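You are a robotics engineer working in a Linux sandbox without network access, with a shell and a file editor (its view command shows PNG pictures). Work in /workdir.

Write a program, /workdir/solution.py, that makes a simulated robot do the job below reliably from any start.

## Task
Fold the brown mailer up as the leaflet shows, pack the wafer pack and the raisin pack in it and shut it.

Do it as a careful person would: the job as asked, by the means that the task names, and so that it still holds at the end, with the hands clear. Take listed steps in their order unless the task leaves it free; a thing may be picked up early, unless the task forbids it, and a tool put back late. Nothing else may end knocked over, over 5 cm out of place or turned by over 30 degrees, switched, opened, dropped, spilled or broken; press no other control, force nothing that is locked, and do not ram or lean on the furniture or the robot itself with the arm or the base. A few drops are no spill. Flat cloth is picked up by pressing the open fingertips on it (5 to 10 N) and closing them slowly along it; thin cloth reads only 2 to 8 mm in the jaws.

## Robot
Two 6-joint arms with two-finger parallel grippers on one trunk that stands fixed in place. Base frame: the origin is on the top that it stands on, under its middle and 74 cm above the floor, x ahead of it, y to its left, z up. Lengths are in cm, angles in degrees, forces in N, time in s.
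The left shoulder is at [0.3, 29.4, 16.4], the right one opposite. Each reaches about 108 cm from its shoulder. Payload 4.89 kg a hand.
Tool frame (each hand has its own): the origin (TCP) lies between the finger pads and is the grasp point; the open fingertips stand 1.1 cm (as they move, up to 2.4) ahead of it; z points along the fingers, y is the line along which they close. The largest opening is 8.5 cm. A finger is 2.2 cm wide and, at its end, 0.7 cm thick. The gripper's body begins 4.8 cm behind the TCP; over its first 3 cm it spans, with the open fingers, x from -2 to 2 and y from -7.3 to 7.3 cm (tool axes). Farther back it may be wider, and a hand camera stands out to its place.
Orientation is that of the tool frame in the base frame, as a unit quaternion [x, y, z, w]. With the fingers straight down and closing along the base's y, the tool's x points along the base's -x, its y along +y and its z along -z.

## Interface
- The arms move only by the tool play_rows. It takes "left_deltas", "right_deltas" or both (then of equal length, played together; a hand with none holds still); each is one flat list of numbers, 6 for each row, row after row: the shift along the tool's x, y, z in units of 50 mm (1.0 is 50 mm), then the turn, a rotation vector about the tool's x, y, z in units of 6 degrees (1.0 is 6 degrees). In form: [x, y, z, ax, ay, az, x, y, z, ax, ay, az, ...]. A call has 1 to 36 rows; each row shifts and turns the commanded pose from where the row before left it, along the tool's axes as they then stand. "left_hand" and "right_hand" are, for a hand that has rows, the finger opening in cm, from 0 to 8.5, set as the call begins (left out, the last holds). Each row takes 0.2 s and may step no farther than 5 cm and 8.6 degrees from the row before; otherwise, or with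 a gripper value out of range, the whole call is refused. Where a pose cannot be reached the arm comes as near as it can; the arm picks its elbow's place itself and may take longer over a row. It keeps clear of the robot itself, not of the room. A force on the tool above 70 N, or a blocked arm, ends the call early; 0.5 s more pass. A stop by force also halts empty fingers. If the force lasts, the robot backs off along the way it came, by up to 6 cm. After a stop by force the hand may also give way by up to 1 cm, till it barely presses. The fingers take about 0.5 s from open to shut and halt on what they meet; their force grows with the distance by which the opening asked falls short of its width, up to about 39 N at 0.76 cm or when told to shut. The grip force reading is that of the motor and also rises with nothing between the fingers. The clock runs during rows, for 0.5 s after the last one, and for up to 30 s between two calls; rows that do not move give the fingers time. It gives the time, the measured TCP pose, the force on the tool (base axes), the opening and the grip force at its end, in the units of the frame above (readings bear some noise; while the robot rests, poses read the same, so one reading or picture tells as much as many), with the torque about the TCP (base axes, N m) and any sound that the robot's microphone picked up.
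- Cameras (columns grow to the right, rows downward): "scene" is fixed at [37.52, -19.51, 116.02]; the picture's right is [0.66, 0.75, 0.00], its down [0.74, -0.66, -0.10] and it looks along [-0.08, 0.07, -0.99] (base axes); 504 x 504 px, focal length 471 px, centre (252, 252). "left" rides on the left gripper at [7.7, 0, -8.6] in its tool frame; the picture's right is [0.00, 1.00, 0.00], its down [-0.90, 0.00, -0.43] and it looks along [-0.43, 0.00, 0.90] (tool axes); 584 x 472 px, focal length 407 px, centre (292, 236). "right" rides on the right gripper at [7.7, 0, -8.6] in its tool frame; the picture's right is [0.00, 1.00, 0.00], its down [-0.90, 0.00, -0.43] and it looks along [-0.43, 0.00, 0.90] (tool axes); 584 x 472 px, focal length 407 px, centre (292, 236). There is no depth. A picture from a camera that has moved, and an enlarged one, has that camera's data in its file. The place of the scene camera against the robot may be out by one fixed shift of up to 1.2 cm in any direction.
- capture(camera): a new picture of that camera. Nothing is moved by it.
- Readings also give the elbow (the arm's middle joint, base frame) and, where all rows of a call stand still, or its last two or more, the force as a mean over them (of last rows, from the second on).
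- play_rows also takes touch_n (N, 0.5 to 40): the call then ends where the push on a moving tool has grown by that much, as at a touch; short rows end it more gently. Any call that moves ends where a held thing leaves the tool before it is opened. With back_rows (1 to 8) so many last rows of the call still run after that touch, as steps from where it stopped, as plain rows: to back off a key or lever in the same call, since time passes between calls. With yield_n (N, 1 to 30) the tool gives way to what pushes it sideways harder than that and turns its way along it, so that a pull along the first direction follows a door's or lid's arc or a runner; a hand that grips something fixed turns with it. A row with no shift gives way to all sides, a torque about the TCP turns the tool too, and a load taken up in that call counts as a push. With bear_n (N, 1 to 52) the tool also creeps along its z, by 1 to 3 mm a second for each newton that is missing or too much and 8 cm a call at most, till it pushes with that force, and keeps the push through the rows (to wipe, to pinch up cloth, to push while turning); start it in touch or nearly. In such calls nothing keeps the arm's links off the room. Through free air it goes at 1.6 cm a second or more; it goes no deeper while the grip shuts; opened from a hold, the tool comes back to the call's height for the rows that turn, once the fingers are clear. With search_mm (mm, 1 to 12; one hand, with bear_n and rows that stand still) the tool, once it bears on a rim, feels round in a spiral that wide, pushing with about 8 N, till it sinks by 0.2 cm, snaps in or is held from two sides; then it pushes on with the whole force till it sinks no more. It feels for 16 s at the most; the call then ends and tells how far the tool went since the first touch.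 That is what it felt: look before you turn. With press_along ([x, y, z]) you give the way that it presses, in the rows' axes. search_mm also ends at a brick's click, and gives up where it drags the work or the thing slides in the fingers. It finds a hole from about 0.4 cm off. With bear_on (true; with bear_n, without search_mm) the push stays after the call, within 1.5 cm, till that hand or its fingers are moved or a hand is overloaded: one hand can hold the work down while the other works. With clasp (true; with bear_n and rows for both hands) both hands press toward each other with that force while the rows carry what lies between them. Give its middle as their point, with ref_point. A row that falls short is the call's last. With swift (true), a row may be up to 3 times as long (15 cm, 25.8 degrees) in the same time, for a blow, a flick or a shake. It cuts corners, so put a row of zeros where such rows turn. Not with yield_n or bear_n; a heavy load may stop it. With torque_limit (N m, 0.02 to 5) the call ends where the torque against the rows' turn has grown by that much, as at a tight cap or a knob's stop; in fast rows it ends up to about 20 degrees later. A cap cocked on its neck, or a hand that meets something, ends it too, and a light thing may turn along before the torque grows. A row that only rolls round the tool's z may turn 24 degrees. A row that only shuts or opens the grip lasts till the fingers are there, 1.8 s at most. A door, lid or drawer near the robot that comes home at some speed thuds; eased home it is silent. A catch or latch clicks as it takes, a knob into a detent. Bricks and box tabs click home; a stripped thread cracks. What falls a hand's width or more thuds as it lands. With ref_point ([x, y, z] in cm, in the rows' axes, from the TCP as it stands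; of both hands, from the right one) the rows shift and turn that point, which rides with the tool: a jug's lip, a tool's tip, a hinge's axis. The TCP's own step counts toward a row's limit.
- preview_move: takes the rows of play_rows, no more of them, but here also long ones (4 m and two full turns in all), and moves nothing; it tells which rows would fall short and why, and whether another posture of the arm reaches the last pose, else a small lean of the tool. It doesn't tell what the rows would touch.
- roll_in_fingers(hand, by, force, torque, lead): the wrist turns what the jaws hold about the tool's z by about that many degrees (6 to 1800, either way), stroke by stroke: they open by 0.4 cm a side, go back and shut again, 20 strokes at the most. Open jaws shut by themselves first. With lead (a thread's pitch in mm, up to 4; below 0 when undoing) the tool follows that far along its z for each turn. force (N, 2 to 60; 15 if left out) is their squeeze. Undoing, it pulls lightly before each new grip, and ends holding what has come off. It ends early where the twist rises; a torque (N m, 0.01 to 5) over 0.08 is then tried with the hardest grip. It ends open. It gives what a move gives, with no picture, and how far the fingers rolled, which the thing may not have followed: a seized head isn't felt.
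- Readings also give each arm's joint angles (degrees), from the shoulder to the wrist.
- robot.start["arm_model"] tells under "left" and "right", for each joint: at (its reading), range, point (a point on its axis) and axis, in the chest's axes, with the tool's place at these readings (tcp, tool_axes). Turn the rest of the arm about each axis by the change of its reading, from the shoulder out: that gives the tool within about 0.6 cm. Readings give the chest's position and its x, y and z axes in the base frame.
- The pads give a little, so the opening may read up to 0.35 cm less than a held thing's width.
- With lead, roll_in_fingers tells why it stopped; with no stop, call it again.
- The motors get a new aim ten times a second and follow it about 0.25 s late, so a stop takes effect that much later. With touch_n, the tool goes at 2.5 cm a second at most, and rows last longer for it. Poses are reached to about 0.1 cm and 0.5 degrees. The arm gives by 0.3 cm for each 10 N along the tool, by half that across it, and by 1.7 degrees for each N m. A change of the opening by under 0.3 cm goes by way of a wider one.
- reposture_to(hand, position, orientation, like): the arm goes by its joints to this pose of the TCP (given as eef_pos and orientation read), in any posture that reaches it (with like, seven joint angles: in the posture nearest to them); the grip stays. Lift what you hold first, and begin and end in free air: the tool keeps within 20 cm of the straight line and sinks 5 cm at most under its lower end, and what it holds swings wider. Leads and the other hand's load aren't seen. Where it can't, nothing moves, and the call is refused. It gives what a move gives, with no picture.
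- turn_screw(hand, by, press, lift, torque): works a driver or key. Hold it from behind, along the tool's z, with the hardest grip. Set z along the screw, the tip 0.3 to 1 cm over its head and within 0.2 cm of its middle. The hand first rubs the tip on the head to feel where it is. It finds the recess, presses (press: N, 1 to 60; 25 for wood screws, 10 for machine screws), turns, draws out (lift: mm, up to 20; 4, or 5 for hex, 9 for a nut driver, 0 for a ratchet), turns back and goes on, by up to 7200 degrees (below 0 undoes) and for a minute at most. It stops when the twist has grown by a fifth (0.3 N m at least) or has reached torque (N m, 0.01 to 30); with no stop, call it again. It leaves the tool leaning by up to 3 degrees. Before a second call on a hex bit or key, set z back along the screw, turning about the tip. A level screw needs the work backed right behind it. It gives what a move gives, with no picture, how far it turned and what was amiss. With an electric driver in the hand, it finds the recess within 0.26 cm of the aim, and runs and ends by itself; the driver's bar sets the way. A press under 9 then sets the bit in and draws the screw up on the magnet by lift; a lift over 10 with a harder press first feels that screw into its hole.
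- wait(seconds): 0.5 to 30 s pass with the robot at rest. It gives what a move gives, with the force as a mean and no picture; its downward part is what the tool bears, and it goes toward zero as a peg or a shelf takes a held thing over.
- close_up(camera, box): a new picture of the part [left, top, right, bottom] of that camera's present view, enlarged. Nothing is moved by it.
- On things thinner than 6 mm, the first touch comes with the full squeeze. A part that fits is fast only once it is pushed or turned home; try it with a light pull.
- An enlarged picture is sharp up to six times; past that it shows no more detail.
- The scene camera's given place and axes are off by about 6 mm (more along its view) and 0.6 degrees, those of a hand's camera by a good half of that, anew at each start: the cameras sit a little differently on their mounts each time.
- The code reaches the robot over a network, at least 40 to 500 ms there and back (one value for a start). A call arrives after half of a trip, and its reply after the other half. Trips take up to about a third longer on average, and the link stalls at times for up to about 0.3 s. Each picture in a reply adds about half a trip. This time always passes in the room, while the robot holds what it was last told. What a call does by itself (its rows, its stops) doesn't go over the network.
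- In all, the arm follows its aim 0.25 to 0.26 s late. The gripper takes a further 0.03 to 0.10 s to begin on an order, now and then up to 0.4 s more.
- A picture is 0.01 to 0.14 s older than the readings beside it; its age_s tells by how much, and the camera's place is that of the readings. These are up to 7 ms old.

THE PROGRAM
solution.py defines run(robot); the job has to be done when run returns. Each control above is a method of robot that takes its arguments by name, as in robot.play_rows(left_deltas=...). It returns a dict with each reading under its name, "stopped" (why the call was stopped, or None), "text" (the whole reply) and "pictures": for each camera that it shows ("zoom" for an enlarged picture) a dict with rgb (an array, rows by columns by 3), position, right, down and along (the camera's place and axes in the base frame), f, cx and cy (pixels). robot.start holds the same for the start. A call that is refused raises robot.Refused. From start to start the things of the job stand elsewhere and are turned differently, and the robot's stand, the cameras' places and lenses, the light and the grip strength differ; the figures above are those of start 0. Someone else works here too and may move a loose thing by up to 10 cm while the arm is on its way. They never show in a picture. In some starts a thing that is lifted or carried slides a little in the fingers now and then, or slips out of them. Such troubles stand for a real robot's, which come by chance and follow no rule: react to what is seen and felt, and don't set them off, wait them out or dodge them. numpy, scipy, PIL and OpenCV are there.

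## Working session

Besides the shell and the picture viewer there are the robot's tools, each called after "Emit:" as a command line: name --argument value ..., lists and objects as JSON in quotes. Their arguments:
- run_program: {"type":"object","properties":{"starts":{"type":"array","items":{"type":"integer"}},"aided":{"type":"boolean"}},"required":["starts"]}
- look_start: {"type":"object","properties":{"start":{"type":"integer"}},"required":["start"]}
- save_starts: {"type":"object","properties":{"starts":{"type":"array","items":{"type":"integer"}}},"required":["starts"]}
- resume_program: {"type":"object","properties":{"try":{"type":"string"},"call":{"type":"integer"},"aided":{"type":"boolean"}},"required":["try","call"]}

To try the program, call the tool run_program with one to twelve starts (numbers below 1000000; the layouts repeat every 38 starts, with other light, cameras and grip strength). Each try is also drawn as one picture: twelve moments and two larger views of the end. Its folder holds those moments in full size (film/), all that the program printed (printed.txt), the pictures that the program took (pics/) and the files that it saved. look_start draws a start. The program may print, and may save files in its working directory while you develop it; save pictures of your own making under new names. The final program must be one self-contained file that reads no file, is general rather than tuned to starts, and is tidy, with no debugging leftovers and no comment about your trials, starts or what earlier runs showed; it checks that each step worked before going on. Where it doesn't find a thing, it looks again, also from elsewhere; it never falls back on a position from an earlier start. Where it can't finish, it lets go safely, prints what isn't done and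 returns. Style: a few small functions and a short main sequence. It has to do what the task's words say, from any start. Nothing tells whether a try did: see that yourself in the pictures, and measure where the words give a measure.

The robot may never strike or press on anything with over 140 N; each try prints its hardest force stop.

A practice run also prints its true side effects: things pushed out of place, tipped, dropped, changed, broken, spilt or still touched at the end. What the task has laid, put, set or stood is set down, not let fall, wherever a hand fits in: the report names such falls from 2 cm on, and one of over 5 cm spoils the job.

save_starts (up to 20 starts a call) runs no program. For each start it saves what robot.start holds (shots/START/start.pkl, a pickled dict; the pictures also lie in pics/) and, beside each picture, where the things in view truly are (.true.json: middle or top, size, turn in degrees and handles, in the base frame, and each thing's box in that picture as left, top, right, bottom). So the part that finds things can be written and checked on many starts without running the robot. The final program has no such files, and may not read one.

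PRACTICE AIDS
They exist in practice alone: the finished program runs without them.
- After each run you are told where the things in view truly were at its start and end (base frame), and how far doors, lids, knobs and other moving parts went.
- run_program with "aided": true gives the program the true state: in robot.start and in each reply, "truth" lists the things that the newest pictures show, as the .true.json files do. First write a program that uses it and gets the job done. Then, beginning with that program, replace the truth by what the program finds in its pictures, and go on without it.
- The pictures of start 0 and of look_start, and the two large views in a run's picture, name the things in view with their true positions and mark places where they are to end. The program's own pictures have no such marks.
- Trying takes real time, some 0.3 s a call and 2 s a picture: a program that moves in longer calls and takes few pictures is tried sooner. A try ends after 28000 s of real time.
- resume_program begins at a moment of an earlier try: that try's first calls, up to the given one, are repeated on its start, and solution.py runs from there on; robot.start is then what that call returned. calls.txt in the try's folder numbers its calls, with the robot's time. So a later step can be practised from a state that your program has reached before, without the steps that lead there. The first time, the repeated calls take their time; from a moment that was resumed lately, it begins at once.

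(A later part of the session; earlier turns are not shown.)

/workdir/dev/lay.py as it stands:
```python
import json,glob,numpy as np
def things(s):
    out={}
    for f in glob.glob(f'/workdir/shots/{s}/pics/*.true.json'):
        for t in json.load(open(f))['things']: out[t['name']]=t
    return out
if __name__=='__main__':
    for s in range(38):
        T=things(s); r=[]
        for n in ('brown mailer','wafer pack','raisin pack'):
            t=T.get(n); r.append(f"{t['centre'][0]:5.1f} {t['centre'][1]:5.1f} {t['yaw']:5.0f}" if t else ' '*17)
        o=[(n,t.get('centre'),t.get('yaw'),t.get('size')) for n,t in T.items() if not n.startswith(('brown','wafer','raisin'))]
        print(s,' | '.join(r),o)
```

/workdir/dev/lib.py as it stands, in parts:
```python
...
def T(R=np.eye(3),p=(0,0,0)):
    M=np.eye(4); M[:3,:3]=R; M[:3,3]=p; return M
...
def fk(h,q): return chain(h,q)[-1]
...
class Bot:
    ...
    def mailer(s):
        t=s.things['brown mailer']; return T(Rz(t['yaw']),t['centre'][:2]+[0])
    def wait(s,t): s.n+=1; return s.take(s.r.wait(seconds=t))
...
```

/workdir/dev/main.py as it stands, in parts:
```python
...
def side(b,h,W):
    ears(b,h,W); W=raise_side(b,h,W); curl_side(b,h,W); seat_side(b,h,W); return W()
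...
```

Create /workdir/dev/prog.py:
```python
"""Folds a roll-end mailer, puts the wafer pack and the raisin pack in it and shuts it.

Lengths are in cm, angles in degrees, and poses are 4x4 matrices. The mailer's frame lies on the
table under the middle of its floor, with X along the floor's long side and Y toward the lid.
Each step is written for a hand that works at +X; the other hand gets a mirrored frame.
"""
import itertools
import re

import cv2
import numpy as np
from scipy.spatial.transform import Rotation


class Failure(Exception):
    """A step did not work."""


def check(ok, trouble):
    if not ok:
        raise Failure(trouble)


# ---------------------------------------------------------------- poses

inv = np.linalg.inv
FLIP_X, FLIP_Y = np.diag([-1.0, 1, 1, 1]), np.diag([1.0, -1, 1, 1])


def polar(angle):
    return np.array([np.cos(np.radians(angle)), np.sin(np.radians(angle))])


def move(x=0, y=0, z=0):
    return np.array([[1.0, 0, 0, x], [0, 1, 0, y], [0, 0, 1, z], [0, 0, 0, 1]])


def turn(i, j, angle):
    pose, (c, s) = np.eye(4), polar(angle)
    pose[i, i], pose[i, j], pose[j, i], pose[j, j] = c, -s, s, c
    return pose


def rx(angle):
    return turn(1, 2, angle)


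def ry(angle):
    return turn(2, 0, angle)


def rz(angle):
    return turn(0, 1, angle)


def flat(x, y, yaw):
    return move(x, y) @ rz(yaw)


def unflat(pose):
    return np.array([pose[0, 3], pose[1, 3], np.degrees(np.arctan2(pose[1, 0], pose[0, 0]))])


def wrap(angle, period=360):
    return (angle + period / 2) % period - period / 2


def proper(pose):
    """The gripper is symmetric about its xz plane, so a mirrored pose has a real twin."""
    return pose @ FLIP_Y if np.linalg.det(pose) < 0 else pose


def raised(pose, height):
    return move(z=max(0, height - pose[2, 3])) @ pose


def step(a, b):
    """Shift and rotation vector from a to b, in a's axes."""
    change = inv(a) @ b
    return change[:3, 3], Rotation.from_matrix(change[:3, :3]).as_rotvec(degrees=True)


def between(a, b, share):
    shift, spin = step(a, b)
    change = move(*shift * share)
    change[:3, :3] = Rotation.from_rotvec(spin * share, degrees=True).as_matrix()
    return a @ change


def line(start, goals, cm, deg):
    """The poses from start through the goals, in steps of at most that size."""
    path = [start]
    for goal in map(proper, goals):
        last = path[-1]
        shift, spin = step(last, goal)
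        count = max(1, int(np.ceil(max(np.linalg.norm(shift) / cm, np.linalg.norm(spin) / deg))))
        path += [between(last, goal, (k + 1) / count) for k in range(count)]
    return path[1:]


def slide(*places, count=6):
    """Frames on the table through places given as (x, y, yaw)."""
    return [flat(*p) for a, b in zip(places, places[1:]) for p in np.linspace(a, b, count + 1)[1:]]


def down(camera, toward=0, lean=0):
    """Fingers down, the camera at one azimuth and the wrist leaning toward another."""
    return rz(toward) @ ry(lean) @ rz(camera - toward) @ rx(180)


def tips(point, attitude, opening=0, finger=0):
    """The pose that puts one fingertip (finger = 1 or -1), or the middle between both, at a point."""
    ahead = 5.7 * np.sqrt(1 - (opening / 11.4 - 0.106) ** 2) - 3.29
    return move(*point) @ attitude @ move(0, -finger * opening / 2, -ahead)


# ---------------------------------------------------------------- the arms

BASE = np.array([6, 42, 16.4])
FLANGE = rz(180) @ rx(-90)
LIMITS = np.array([[-168, -93, 4, -64, -168, -173], [168, 110, 162, 271, 168, 173]])
CAPSULES = [  # link, from, to, radius
    (0, (0, 0, -14), (0, 0, 2), 6), (1, (0, 10, 0), (0, -2, 0), 6), (1, (0, 0, 0), (0, 0, 40), 5),
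    (2, (0, -14, 0), (0, -2, 0), 5.5), (2, (0, 0, 1), (0, 0, 39), 3.8), (3, (0, 2, 0), (0, -12, 0), 4),
    (3, (-1, -12.7, 0), (11, -12.7, 0), 4), (5, (0, 0, -26.2), (0, 0, -14.2), 4),
    (5, (0, 0, -14), (0, 0, -8), 3.75), (5, (0, -4.3, -6.3), (0, 4.3, -6.3), 2.2),
    (5, (8, 0, -9.6), (8, 0, -9.7), 2), (5, (0, 0, -5), (0, 0, 0), 2), (5, (-3.7, 0, -9.6), (-3.6, 0, -9.6), 1)]
BALLS = np.array([(link, radius, *p, 1) for link, a, b, radius in CAPSULES
                  for p in np.linspace(a, b, int(np.linalg.norm(np.subtract(a, b)) / 2) + 2)])
LINK = BALLS[:, 0].astype(int)
POST = np.array([(0, 0, z, 5 if z <= 10 else 2) for z in range(0, 100, 2)], float)


def links(q):
    """The frames of the left arm's links; the right arm is its mirror image."""
    joints = [move(*BASE) @ rz(-q[0]), move(y=-13.8) @ ry(q[1]), move(0, 13.1, 42.5) @ ry(q[2]),
              move(z=39.2) @ ry(-q[3]), move(10, -12.7) @ rx(q[4]), move(y=-24.2) @ ry(q[5]) @ FLANGE]
    return np.array(list(itertools.accumulate(joints, np.matmul)))


def solve(pose):
    """The left arm's joint angles for a pose, elbow up, or None."""
    wrist = pose[:3, 3] - 24.2 * pose[:3, 2] - BASE
    radius = np.sqrt(max(wrist[0] ** 2 + wrist[1] ** 2 - 13.4 ** 2, 0))
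    pan = wrap(np.degrees(np.arctan2(-13.4, radius) - np.arctan2(wrist[1], wrist[0])))
    tool = rz(pan) @ pose
    bend = np.degrees(np.arccos(np.clip(-tool[1, 2], -1, 1)))
    pitch = np.degrees(np.arctan2(-tool[0, 2], -tool[2, 2]))
    roll = rx(-bend) @ ry(-pitch) @ tool @ FLANGE.T
    u, v = np.array([radius, wrist[2]]) - 10 * polar(-pitch)
    cosine = (u * u + v * v - 42.5 ** 2 - 39.2 ** 2) / (2 * 42.5 * 39.2)
    if radius == 0 or abs(cosine) > 1:
        return None
    elbow = np.degrees(np.arccos(cosine))
    shoulder = np.degrees(np.arctan2(u, v) - np.arctan2(39.2 * polar(elbow)[1], 42.5 + 39.2 * cosine))
    return np.array([pan, shoulder, elbow, (shoulder + elbow - pitch + 76) % 360 - 76, bend,
                     np.degrees(np.arctan2(roll[0, 2], roll[0, 0]))])


def gap(a, b):
    """The least distance between two sets of balls."""
    return (np.linalg.norm(a[:, None, :3] - b[None, :, :3], axis=2) - a[:, None, 3] - b[None, :, 3]).min(initial=99)


class Cell:
    """The robot, its last readings and what its arms have to keep clear of."""

    def __init__(self, robot):
        self.robot, self.reading = robot, robot.start
        self.hands = Hand(self, "left", np.eye(4)), Hand(self, "right", FLIP_Y)
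        self.hands[0].other, self.hands[1].other = self.hands[::-1]
        self.leaflet_feet = [34.5, -6.5]
        self.width = 62
        self.box = np.empty((0, 4))

    def wait(self, seconds):
        self.reading = self.robot.wait(seconds=seconds)

    def look(self, camera):
        """A new picture, sorted into colours, with the arms blanked out."""
        picture = dict(self.robot.capture(camera=camera)["pictures"][camera])
        arms = [hand.balls(hand.joints)[(LINK < 5) | (hand.name != camera)] for hand in self.hands]
        return sort_colours(picture, np.vstack(arms))


class Hand:
    def __init__(self, cell, name, side):
        self.cell, self.name, self.side, self.other = cell, name, side, None
        self.aim = self.pose

    @property
    def pose(self):
        pose = move(*self.cell.reading[self.name + "_eef_pos"])
        pose[:3, :3] = Rotation.from_quat(self.cell.reading[self.name + "_orientation"]).as_matrix()
        return pose

    @property
    def force(self):
        return np.array(self.cell.reading[self.name + "_contact_force"])

    @property
    def opening(self):
        return self.cell.reading[self.name + "_opening"]

    @property
    def joints(self):
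        return self.solve(self.pose)

    def facing(self, mailer):
        """The mailer's frame with +X toward this hand."""
        return mailer if mailer[1, 0] * self.side[1, 1] > 0 else mailer @ FLIP_X

    def solve(self, pose):
        return solve(proper(self.side @ pose))

    def balls(self, q):
        centres = np.einsum("nij,nj->ni", self.side @ links(q)[LINK], BALLS[:, 2:])
        return np.c_[centres[:, :3], BALLS[:, 1]]

    def clearances(self, pose, other):
        """The spare room to the joint limits, the arm itself, the post, the other arm and the room."""
        q = self.solve(pose)
        if q is None:
            return np.full(8, -99.0)
        arm = self.balls(q)
        x, y, z, radius = arm.T
        slopes = [(0.5 * z - np.sign(foot) * (x - foot)) / 1.12 for foot in self.cell.leaflet_feet]
        leaflet = np.max([np.min(slopes, axis=0), z - 27, abs(y) - 44], axis=0)
        return np.array([min((q - LIMITS[0]).min(), (LIMITS[1] - q).min()), gap(arm[LINK >= 3], arm[LINK <= 1]) - 4.2,
                         gap(arm, POST) - 2, gap(arm, other) - 4.5, (leaflet - radius).min() + 0.5,
                         self.cell.width - (abs(y) + radius).max(), gap(arm[LINK < 5], self.cell.box) - 1,
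                         (z - radius)[LINK < 5].min() + 9])

    def room(self, path, other=None, enough=2):
        """The least clearance along a path, with the other hand at a given pose or where it is."""
        q = self.other.joints if other is None else self.other.solve(other)
        turns = [self.solve(pose) for pose in path]
        if q is None or any(t is None for t in turns) or np.abs(np.diff(turns, axis=0)).max(initial=0) > 170:
            return -99
        arm = self.other.balls(q)
        return min(enough, *(self.clearances(pose, arm).min() for pose in path))

    def route(self, start, goal, height):
        """A clear path by the joints that keeps the tool at or above a height."""
        other, ends = self.other.balls(self.other.joints), [self.solve(start), self.solve(goal)]
        check(self.clearances(goal, other).min() > -3, f"a pose is out of the {self.name} arm's reach")
        need = np.min([np.full(8, 0.5), self.clearances(start, other), self.clearances(goal, other)], axis=0) - 0.3
        random, postures = np.random.default_rng(0), ends
        for attempt in range(800):
            path = [raised(proper(self.side @ links(q)[-1]), height) for a, b in zip(postures, postures[1:])
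                    for q in np.linspace(a, b, int(np.abs(a - b).max() / 2) + 2)]
            if all((self.clearances(pose, other) >= need).all() for pose in path[::9] + path[3::9] + path[6::9]):
                return thinned(path)
            scatter = random.normal(size=6) * (5 + attempt / 20) * (1, 1, 1, 1, 0.4, 0.4)
            postures = [ends[0], ends[0] + (ends[1] - ends[0]) * random.uniform(0.1, 0.9, 6) + scatter, ends[1]]
        raise Failure(f"no clear way for the {self.name} arm")

    def play(self, path, opening=None, **options):
        """Plays one row for each pose and returns the last reply."""
        if opening is not None:
            options[self.name + "_hand"] = float(opening)
        while path:
            path = line(self.aim, path, 4.9, 8.5)
            poses = [self.aim] + path[:36]
            rows = np.ravel([np.r_[shift / 5, spin / 6] for shift, spin in map(step, poses, poses[1:])])
            reply = self.cell.reading = self.cell.robot.play_rows(**{self.name + "_deltas": rows.tolist()}, **options)
            text, self.aim, path = reply["text"], poses[-1], path[36:]
            if reply["stopped"] and "as much as was asked" in text:
                way = self.aim[:3, 3] - poses[0][:3, 3]
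                self.aim = between(poses[0], self.aim, (self.pose - poses[0])[:3, 3] @ way / (way @ way))
                break
            if reply["stopped"] or "bear_n" in options or "out of reach" in text:
                self.aim = self.pose
            check("out of reach" not in text, f"the {self.name} arm fell short of a pose")
            if reply["stopped"]:
                check("left the tool" in text, f"the {self.name} arm was stopped: {reply['stopped']}")
                path = poses[int(re.search(r"stopped in row (\d+)", text)[1]):] + path
        return reply

    def go(self, *goals, cm=4, deg=7, still=0, **options):
        return self.play(line(self.aim, goals, cm, deg) + [goals[-1]] * still, **options)

    def grip(self, opening):
        return self.play([self.aim] * 3, opening)

    def back_off(self, opening, distance=7):
        """Opens the jaws and draws them back along the fingers."""
        self.grip(opening)
        self.go(self.pose @ move(z=-distance))

    def travel(self, goal, opening=None, height=27):
        """Up, across by the joints and down to the goal."""
        start, end = raised(self.aim, height), raised(proper(goal), height)
        self.play([start] + self.route(start, end, height) + [end], opening)
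        self.aim = self.pose
        self.go(goal)

    def rest(self):
        self.travel(self.side @ move(30, 25, 28) @ down(90))

    def press(self, newtons):
        """Presses down and keeps the push while the other hand works."""
        self.go(move(z=-0.7) @ self.aim, cm=0.12)
        self.play([self.aim] * 5, bear_n=newtons, bear_on=True, press_along=(-self.aim[2, :3]).tolist())
        check(self.force[2] > newtons / 2, "nothing lay under the holding hand")

    def holding(self, mailer):
        """A function that gives the mailer's frame as this hand gives way with it."""
        start = self.pose
        return lambda: move(*(self.pose - start)[:2, 3]) @ mailer


def thinned(path):
    """Drops the poses that a row of full length can step over."""
    kept = path[:1]
    for pose, following in zip(path[1:], path[2:]):
        shift, spin = step(kept[-1], following)
        if np.linalg.norm(shift) > 4.9 or np.linalg.norm(spin) > 8.5:
            kept.append(pose)
    return kept[1:] + path[-1:]


def best(options, room, trouble):
    """The option with the most room; of equal ones, the first."""
    scored = []
    for option in options:
        scored.append((room(*option), option))
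        if scored[-1][0] >= 2:
            break
    score, option = max(scored, key=lambda pair: pair[0])
    check(score > -0.5, trouble)
    return option


# ---------------------------------------------------------------- seeing

HALF_BLANK = [(9, -11.87), (11.7, -11.5), (14.05, -10.05), (14.05, -5.85), (15.63, -5.78), (16.3, -5.35), (22.5, -5.1),
              (22.5, 5.1), (16.3, 5.35), (15.63, 5.78), (14.1, 5.85), (14.1, 10.05), (11.7, 11.5), (8.22, 12),
              (9.5, 12.55), (10.9, 13.4), (12.3, 14.8), (13.65, 16.7), (13.65, 20.2), (8.45, 22.2), (7.95, 22.89),
              (7.95, 27), (6.4, 28.55)]
BLANK = np.array([(x, y, 0.25) for x, y in HALF_BLANK + [(-x, y) for x, y in HALF_BLANK[::-1]]])
PACKS = {"wafer": (11.5, 4.0), "raisin": (6.2, 4.2)}


def placed(pose, points):
    return points @ pose[:3, :3].T + pose[:3, 3]


def project(picture, points):
    rays = points - picture["position"]
    scale = picture["f"] / np.maximum(rays @ picture["along"], 1)
    return np.stack([picture["cx"] - 0.5 + scale * (rays @ picture["right"]),
                     picture["cy"] - 0.5 + scale * (rays @ picture["down"])], axis=-1)


def unproject(picture, rows, columns, z):
    rays = (picture["along"] * picture["f"] + np.outer(columns + 0.5 - picture["cx"], picture["right"])
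            + np.outer(rows + 0.5 - picture["cy"], picture["down"]))
    return (picture["position"] + rays * (z - picture["position"][2]) / rays[:, 2:])[:, :2]


def sort_colours(picture, arms):
    """Adds a mask for each pack, and a map with 1 on card, -1 on the bare table and 0 where neither shows."""
    logs = np.log(cv2.GaussianBlur(picture["rgb"].astype(np.float32), (0, 0), 0.7) + 8)
    palest = logs.min(axis=2) >= np.percentile(logs.min(axis=2), 80)
    r, g, b = np.moveaxis(logs - np.median(logs[palest], axis=0), 2, 0)
    free = np.ones(r.shape, np.uint8)
    for *centre, radius in arms:
        depth = (centre - picture["position"]) @ picture["along"]
        if depth > radius:
            at = project(picture, np.array(centre)).astype(int).tolist()
            cv2.circle(free, at, int(picture["f"] * (radius + 1) / depth), 0, -1)
    card = (r - b > 0.19) & (r - g > 0.2 * (r - b)) & (r - g < 0.65 * (r - b)) & (g > -1.6)
    table = (abs(r - b) <= 0.19) & (abs(r - g) < 0.15) & (g > -0.9)
    return dict(picture, card=(card.astype(np.float32) - table) * free,
                wafer=(r - g > 0.45) & (r - b > 0.4) & (r - g > 0.72 * (r - b)) & (r > -1.8),
                raisin=(r - g > 0.2) & (b - g > 0.3) & (b > -1.8))


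def match(picture, panels, x, y, yaw, z=0):
    """The share of card less the share of bare table under the blank's outline, and their sum in pixels."""
    mask = np.zeros(picture["card"].shape, np.uint8)
    for panel in panels:
        corners = project(picture, placed(move(z=z) @ flat(x, y, yaw), panel))
        cv2.fillPoly(mask, [np.round(corners * 16).astype(np.int32)], 1, shift=4)
    under = picture["card"][mask > 0]
    return under.sum() / max(np.abs(under).sum(), 1), under.sum()


def climb(score, start, steps):
    """Pattern search for the highest score."""
    point, top = np.array(start, float), score(*start)
    for size in (1, 0.4, 0.15, 0.06):
        for _ in range(12):
            tried = [point + size * np.multiply(signs, steps) for signs in itertools.product((0, 1, -1), repeat=len(steps))
                     if 0 < np.count_nonzero(signs) < 3]
            value, near = max(((score(*p), p) for p in tried), key=lambda pair: pair[0])
            if value <= top:
                break
            point, top = near, value
    return point


def search_blank(pictures):
    """The blank's rough place anywhere on the table, and how many cm2 of card speak for it."""
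    grid = np.stack(np.meshgrid(np.arange(-50.0, 80), np.arange(-80.0, 80), [0.25]), axis=-1)[:, :, 0]
    ground = np.clip(sum(cv2.remap(p["card"], project(p, grid).astype(np.float32), None, cv2.INTER_NEAREST)
                         for p in pictures), -1, 1)
    found = []
    for yaw in range(-180, 180, 4):
        shape = cv2.fillPoly(np.zeros((61, 61), np.float32), [np.round(placed(rz(yaw), BLANK)[:, :2] + 30).astype(np.int32)], 1)
        _, score, _, (x, y) = cv2.minMaxLoc(cv2.matchTemplate(ground, shape, cv2.TM_CCORR))
        found.append((score, (x - 20, y - 50, yaw)))
    return max(found)


def view(hand, x, y, cameras, height=33):
    """A picture of that spot of the table from the hand's camera, or None where the arm can't get there."""
    poses = [(move(x, y) @ down(camera, toward, lean) @ move(7, 0, -height),)
             for toward, lean in ((0, 0), (0, 15), (-90, 20), (90, 20), (0, 30), (-45, 35), (45, 35)) for camera in cameras]
    try:
        hand.travel(*best(poses, lambda pose: hand.room([pose]), "no view"), 8.5)
    except Failure:
        return None
    return hand.cell.look(hand.name)


def measure_blank(hand, mailer, panels):
    """The blank's frame from two opposite views, in which the camera's own errors cancel."""
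    middle, fits = placed(mailer, np.array([0, 5, 0])), []
    for camera in np.array([90, -90]) * hand.side[1, 1]:
        picture = view(hand, *middle[:2], [camera])
        if picture:
            fit = climb(lambda *p: match(picture, panels, *p)[1], (*unflat(proper_frame(mailer)), 0), (1, 1, 2, 1))
            fits += [fit[:3]] * int(match(picture, panels, *fit)[0] > 0.93)
    return flat(*np.mean(fits, axis=0)) if fits and np.ptp(fits, axis=0).max() < 2.5 else None


def proper_frame(mailer):
    return mailer @ FLIP_X if np.linalg.det(mailer) < 0 else mailer


def find_blank(cell):
    """The flat blank's frame."""
    pictures = []
    for attempt in range(4):
        for hand in cell.hands:
            hand.rest()
        pictures += [cell.look(camera) for camera in ("scene", "left", "right")]
        area, place = search_blank(pictures)
        hand = cell.hands[(attempt + (place[1] > 0)) % 2]
        if area > 400:
            cell.leaflet_feet = [34.5 if place[2] < 0 else -6.5]
            make_way(hand.other)
            mailer = measure_blank(hand, flat(*place), [BLANK])
            if mailer is not None:
                return mailer
        pictures = [picture for picture in [view(hand, 18, 0, (90, -90), 45)] if picture]
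    raise Failure("the blank was not found")


def make_way(hand, place=(33, 36, 40)):
    hand.travel(hand.side @ move(*place) @ down(90))


def spot_pack(picture, name, z=0.9):
    """The pack's frame in a picture and whether all of it shows, or None."""
    rows, columns = np.nonzero(cv2.morphologyEx(picture[name].astype(np.uint8), cv2.MORPH_OPEN, np.ones((2, 2)), anchor=(0, 0)))
    points = unproject(picture, rows - 0.5, columns - 0.5, z)
    points = points[(abs(points - (20, 0)) < (45, 80)).all(axis=1)]
    if len(points) < 12:
        return None
    points = points[np.linalg.norm(points - np.median(points, axis=0), axis=1) < PACKS[name][0] * 0.8]
    if len(points) < 12:
        return None
    centre, size, yaw = cv2.minAreaRect(points.astype(np.float32))
    excess = np.sort(size)[::-1] - PACKS[name]
    return flat(*centre, yaw + 90 * (size[0] < size[1])), bool((excess > -0.5).all() and (excess < 1.8).all())


def find_pack(cell, name):
    """The pack's frame; the hands' cameras look wherever the scene camera's picture is not enough."""
    seen = spot_pack(cell.look("scene"), name)
    spots = [(x, y * sign) for x, y in ((14, 28), (22, 46), (24, 0), (0, 24)) for sign in (1, -1)]
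    for attempt in range(12):
        if seen and seen[1]:
            return seen[0]
        x, y = seen[0][:2, 3] if seen else spots[attempt % len(spots)]
        hand = cell.hands[(attempt // 2 + (y < 0)) % 2 if seen else int(y < 0)]
        make_way(hand.other)
        picture = view(hand, x, y, np.roll([-90, 180, 90], attempt if seen else 0) * hand.side[1, 1])
        seen = spot_pack(picture, name) if picture else seen
    raise Failure(f"the {name} pack was not found")
```

```text
New file created successfully at /workdir/dev/prog.py
```

```bash
cd /workdir; cat > /tmp/w/v1.py <<'E'
import sys,pickle,time; sys.path.insert(0,'/workdir/dev')
from prog import *
import lib
from lay import things
q=np.array([20,10,80,100,70,30.]); print(np.abs(links(q)[-1]-lib.fk('left',q)).max(), solve(links(q)[-1]))
class R:
    def __init__(s,n): s.start=pickle.load(open(f'/workdir/shots/{n}/start.pkl','rb'))
    def capture(s,camera): return s.start
for n in range(38):
    c=Cell(R(n)); T=things(n); t0=time.time()
    P=[c.look(k) for k in ('scene','left','right')]; a,p=search_blank(P); t1=time.time()
    f=climb(lambda *p:match(P[0],[BLANK],*p)[1],(*p,0),(1,1,2,1)); m=T['brown mailer']
    out=f"{n:2d} area {a:4.0f} err {np.round(np.subtract(p,(*m['centre'][:2],m['yaw'])),1)} fit {np.round(f-(*m['centre'][:2],m['yaw'],0),1)} q{match(P[0],[BLANK],*f)[0]:.2f} {t1-t0:.1f}s {time.time()-t1:.1f}s"
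    for k in PACKS:
        t=T.get(k+' pack')
        for i,pic in enumerate(P):
            s=spot_pack(pic,k)
            if s:
                e=unflat(s[0])-((*t['centre'][:2],t['yaw']) if t else 0); e[2]=wrap(e[2],180); out+=f" {k[0]}{i}{'+' if s[1] else '-'}{'' if t else '??'}{np.round(e,1)}"
    print(out, np.abs(c.hands[0].joints-np.delete(c.reading['left_joint angles'],2)).max().round(),np.abs(c.hands[1].joints-np.delete(c.reading['right_joint angles'],2)).max().round())
E
python /tmp/w/v1.py
```

```text
1.1102230246251565e-16 [ 20.  10.  80. 100.  70.  30.]
 0 area 1033 err [ 0.8 -0.8  0. ] fit [ 0.3 -0.3  0.3 -1.4] q0.95 0.2s 0.1s w0-[ 3.  -1.8  1.3] w2-[ 3.9 -4.7 47.1] r0+[-0.4 -0.7  0.9] 0.0 0.0
 1 area  951 err [ 0.  -2.2  2. ] fit [ 0.  -2.   0.  -0.8] q0.93 0.2s 0.0s w0+[-0.2 -2.5  0.8] r0-[-0.7 -2.5  1.1] 0.0 0.0
 2 area 1034 err [0.6 0.5 1. ] fit [ 0.1  1.   0.3 -0.7] q0.96 0.2s 0.1s w0-[0.6 0.8 1.2] r0+[-0.2  0.7  0.9] 0.0 0.0
 3 area  874 err [-0.4 -1.9  0. ] fit [-0.1 -0.5 -0.6 -1.5] q0.95 0.2s 0.1s w0-[  0.1  -2.3 -11.6] 0.0 0.0
 4 area  961 err [-1.2  0.4  1. ] fit [-1.6 -0.   0.1 -1.8] q0.95 0.2s 0.1s w0-[-1.2 -1.2  0.2] r0+[-1.9 -0.4  2.6] 0.0 0.0
 5 area 1022 err [ 0.3  0.6 -2. ] fit [-0.2  0.5  0.5 -1.2] q0.96 0.2s 0.1s w0+[-0.4  0.3  1.4] r0+[-0.6  0.   0.5] 0.0 0.0
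 6 area  857 err [-1.3 -1.2  0. ] fit [-1.4 -0.2  0.7 -0.9] q0.91 0.2s 0.1s w0+[-1.1 -0.2  0.1] r0-[-1.9 -0.5  2.2] 0.0 0.0
 7 area 1036 err [ 0.6 -0.2 -1. ] fit [-0.  -0.6 -0.3 -1.3] q0.97 0.2s 0.1s w0+[ 0.1 -0.7  0.9] r0+[ 0.1 -1.   0.6] 0.0 0.0
 8 area  857 err [ 2.2  1.2 -1. ] fit [ 2.   0.6 -0.3  0.6] q0.96 0.2s 0.1s w0-[1.  1.6 0. ] r0+[2.7 0.9 0.8] 0.0 0.0
 9 area 1024 err [ 1.7  0.1 -1. ] fit [ 1.2 -0.  -0.  -0.4] q0.97 0.2s 0.1s w0+[ 1.6 -0.6 -0.1] r0+[ 1.  -0.4  0.1] 0.0 0.0
10 area 1002 err [1.3 0.5 0. ] fit [ 1.4  0.6 -0.6 -0.1] q0.94 0.2s 0.1s w0+[ 0.9  0.6 -0.1] r0+[1.  1.3 0.6] 0.0 0.0
11 area 1037 err [-0.1 -0.2  1. ] fit [-0.1 -0.1  0.6 -1.3] q0.97 0.2s 0.1s w0+[-0.1 -0.2 -2.3] r0+[-0.5 -0.5  1.2] 0.0 0.0
12 area  898 err [ 0.   0.7 -1. ] fit [ 0.   1.1  0.5 -2.2] q0.94 0.1s 0.1s w0+[0.1 1.  0.6] r0-[-0.6  0.8  0.7] 0.0 0.0
13 area  963 err [ 2.3 -0.5  1. ] fit [ 2.2 -1.1  0.5 -2.1] q0.96 0.2s 0.1s w0+[ 2.4 -1.   1. ] r0-[ 2.  -2.3  4.8] 0.0 0.0
14 area  868 err [ 0.5 -1.3  0. ] fit [ 0.  -0.8  0.3 -2.2] q0.93 0.2s 0.1s w0+[-0.1 -0.5 -0.2] r0+[-0.  -1.1 -0.5] 0.0 0.0
15 area 1051 err [ 0.6 -0.5 -2. ] fit [ 0.4 -0.9  0.  -1.6] q0.97 0.2s 0.1s w0+[ 0.3 -1.7 -0.2] 0.0 0.0
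16 area  865 err [3.  0.1 1. ] fit [ 1.3  0.7 -1.3 -1.8] q0.94 0.2s 0.1s w0+[ 1.8  0.5 -1.8] r0+[ 3.1 -0.6 -1.1] 0.0 0.0
17 area  879 err [ 0.  -0.9  0. ] fit [ 0.5 -0.5  0.5 -0.4] q0.97 0.2s 0.1s w0+[ 0.7 -0.6  0.2] 0.0 0.0
18 area  932 err [0.  2.6 2. ] fit [ 0.   2.9  0.1 -2.6] q0.96 0.2s 0.1s w1+[0.  0.5 0.8] r0+[-0.3  3.3 -0.5] 0.0 0.0
19 area  907 err [-0.2  0.4 -3. ] fit [-0.2 -0.7 -0.3 -1.6] q0.96 0.2s 0.1s r0+[ 0.5  0.1 -0.2] 0.0 0.0
20 area 1018 err [-1.7 -1.   0. ] fit [-1.8 -0.8 -0.5 -2.1] q0.96 0.2s 0.1s w0+[-1.4 -1.1 -0.4] r0-[-1.3 -1.6  0.3] 0.0 0.0
21 area  370 err [1.9 2.1 0. ] fit [ 0.6  1.1 -0.1 -1.2] q0.90 0.2s 0.1s w0+[1.5 1.  0.8] r0+[0.7 0.2 0.4] 0.0 0.0
22 area  889 err [1.3 0.  1. ] fit [ 0.8  0.  -0.3 -0.2] q0.91 0.2s 0.1s w0+[ 0.4 -0.7 -0.7] w2-[  1.4   0.  -11. ] r0+[ 0.7 -0.6 -1.2] 0.0 0.0
23 area  993 err [-1.1 -2.6  0. ] fit [-1.1 -2.2 -0.3 -1.5] q0.95 0.2s 0.1s w0-[-2.  -1.1  0.7] r0+[-1.4 -2.3 -0.5] 0.0 0.0
24 area  943 err [ 1.5  0.3 -1. ] fit [ 0.  -0.8 -0.  -1.5] q0.96 0.2s 0.1s r0+[ 0.9 -0.8  0.3] 0.0 0.0
25 area 1005 err [ 1.6 -0.2  0. ] fit [ 0.7  0.4 -0.4 -1. ] q0.94 0.2s 0.1s w0+[0.5 0.1 1.7] r0-[ 0.3 -0.5 -5.1] 0.0 0.0
26 area  987 err [-0.1  0.6  2. ] fit [ 0.   0.4 -0.4 -1.8] q0.95 0.2s 0.1s w0+[-0.2  0.1  0.4] 0.0 0.0
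27 area  970 err [-0.6 -0.3  3. ] fit [-0.4  0.   0.1 -0.6] q0.95 0.2s 0.1s w0-[-1.1  0.3  0. ] r0+[-0.1  0.5  0.7] 0.0 0.0
28 area  995 err [0.5 0.8 1. ] fit [ 0.5  0.6  0.2 -0.8] q0.96 0.2s 0.0s w0+[ 0.4  0.2 -0.1] r0+[ 0.3  0.5 -0.2] 0.0 0.0
29 area 1127 err [-0.9  0.8  0. ] fit [-0.8  0.8 -0.5 -0.1] q0.98 0.2s 0.1s w0+[-1.6  0.7  0.2] r0-[-1.7  1.1  5.6] 0.0 0.0
30 area 1109 err [-1.6 -1.   1. ] fit [-1.2 -1.   1.   0.5] q0.96 0.2s 0.0s w0+[-1.5 -2.1  0.4] 0.0 0.0
31 area  935 err [-0.1 -0.7 -2. ] fit [ 0.  -0.5  0.1 -1.9] q0.93 0.2s 0.1s w0+[ 0.2 -1.   0.6] r0+[-0.1 -1.2  1.2] 0.0 0.0
32 area  960 err [-0.1  0.6  2. ] fit [-0.  -0.1  0.  -2.2] q0.95 0.2s 0.1s w0-[-2.1  1.5  0.4] r0+[-0.1 -0.5 -0.8] 0.0 0.0
33 area  792 err [ 0.1 -0.6  3. ] fit [ 0.1  0.2  0.3 -1.7] q0.96 0.2s 0.1s w0-[ -4.4  -4.4 -62.1] w1-[ 0.5  0.8 -0.6] r0-[-0.5  2.4  1.2] 0.0 0.0
34 area 1028 err [0.1 1.1 2. ] fit [1.  1.1 0.3 0.5] q0.92 0.2s 0.1s w0-[  3.4  -3.5 -77. ] w2-[  4.5  -3.  -46. ] r0+[ 0.2 -0.6  2.8] 0.0 0.0
35 area  863 err [-1.6  0.  -2. ] fit [-1.7 -0.1 -0.1 -0.6] q0.96 0.2s 0.1s w1-[  0.6   1.5 -10.2] r0+[-1.6  0.3  0.9] 0.0 0.0
36 area  963 err [-0.8  0.9  0. ] fit [-0.1  0.7  0.5 -1.7] q0.95 0.2s 0.1s w0+[-0.3  1.1  1.2] r0-[ 0.1  1.5 -0.8] 0.0 0.0
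37 area  768 err [ 1.4 -0.1  1. ] fit [ 1.4 -0.5  0.6 -1. ] q0.95 0.1s 0.0s w0-[ 1.1 -1.6  0. ] r0-[ 2.7  1.3 43.6] 0.0 0.0
```

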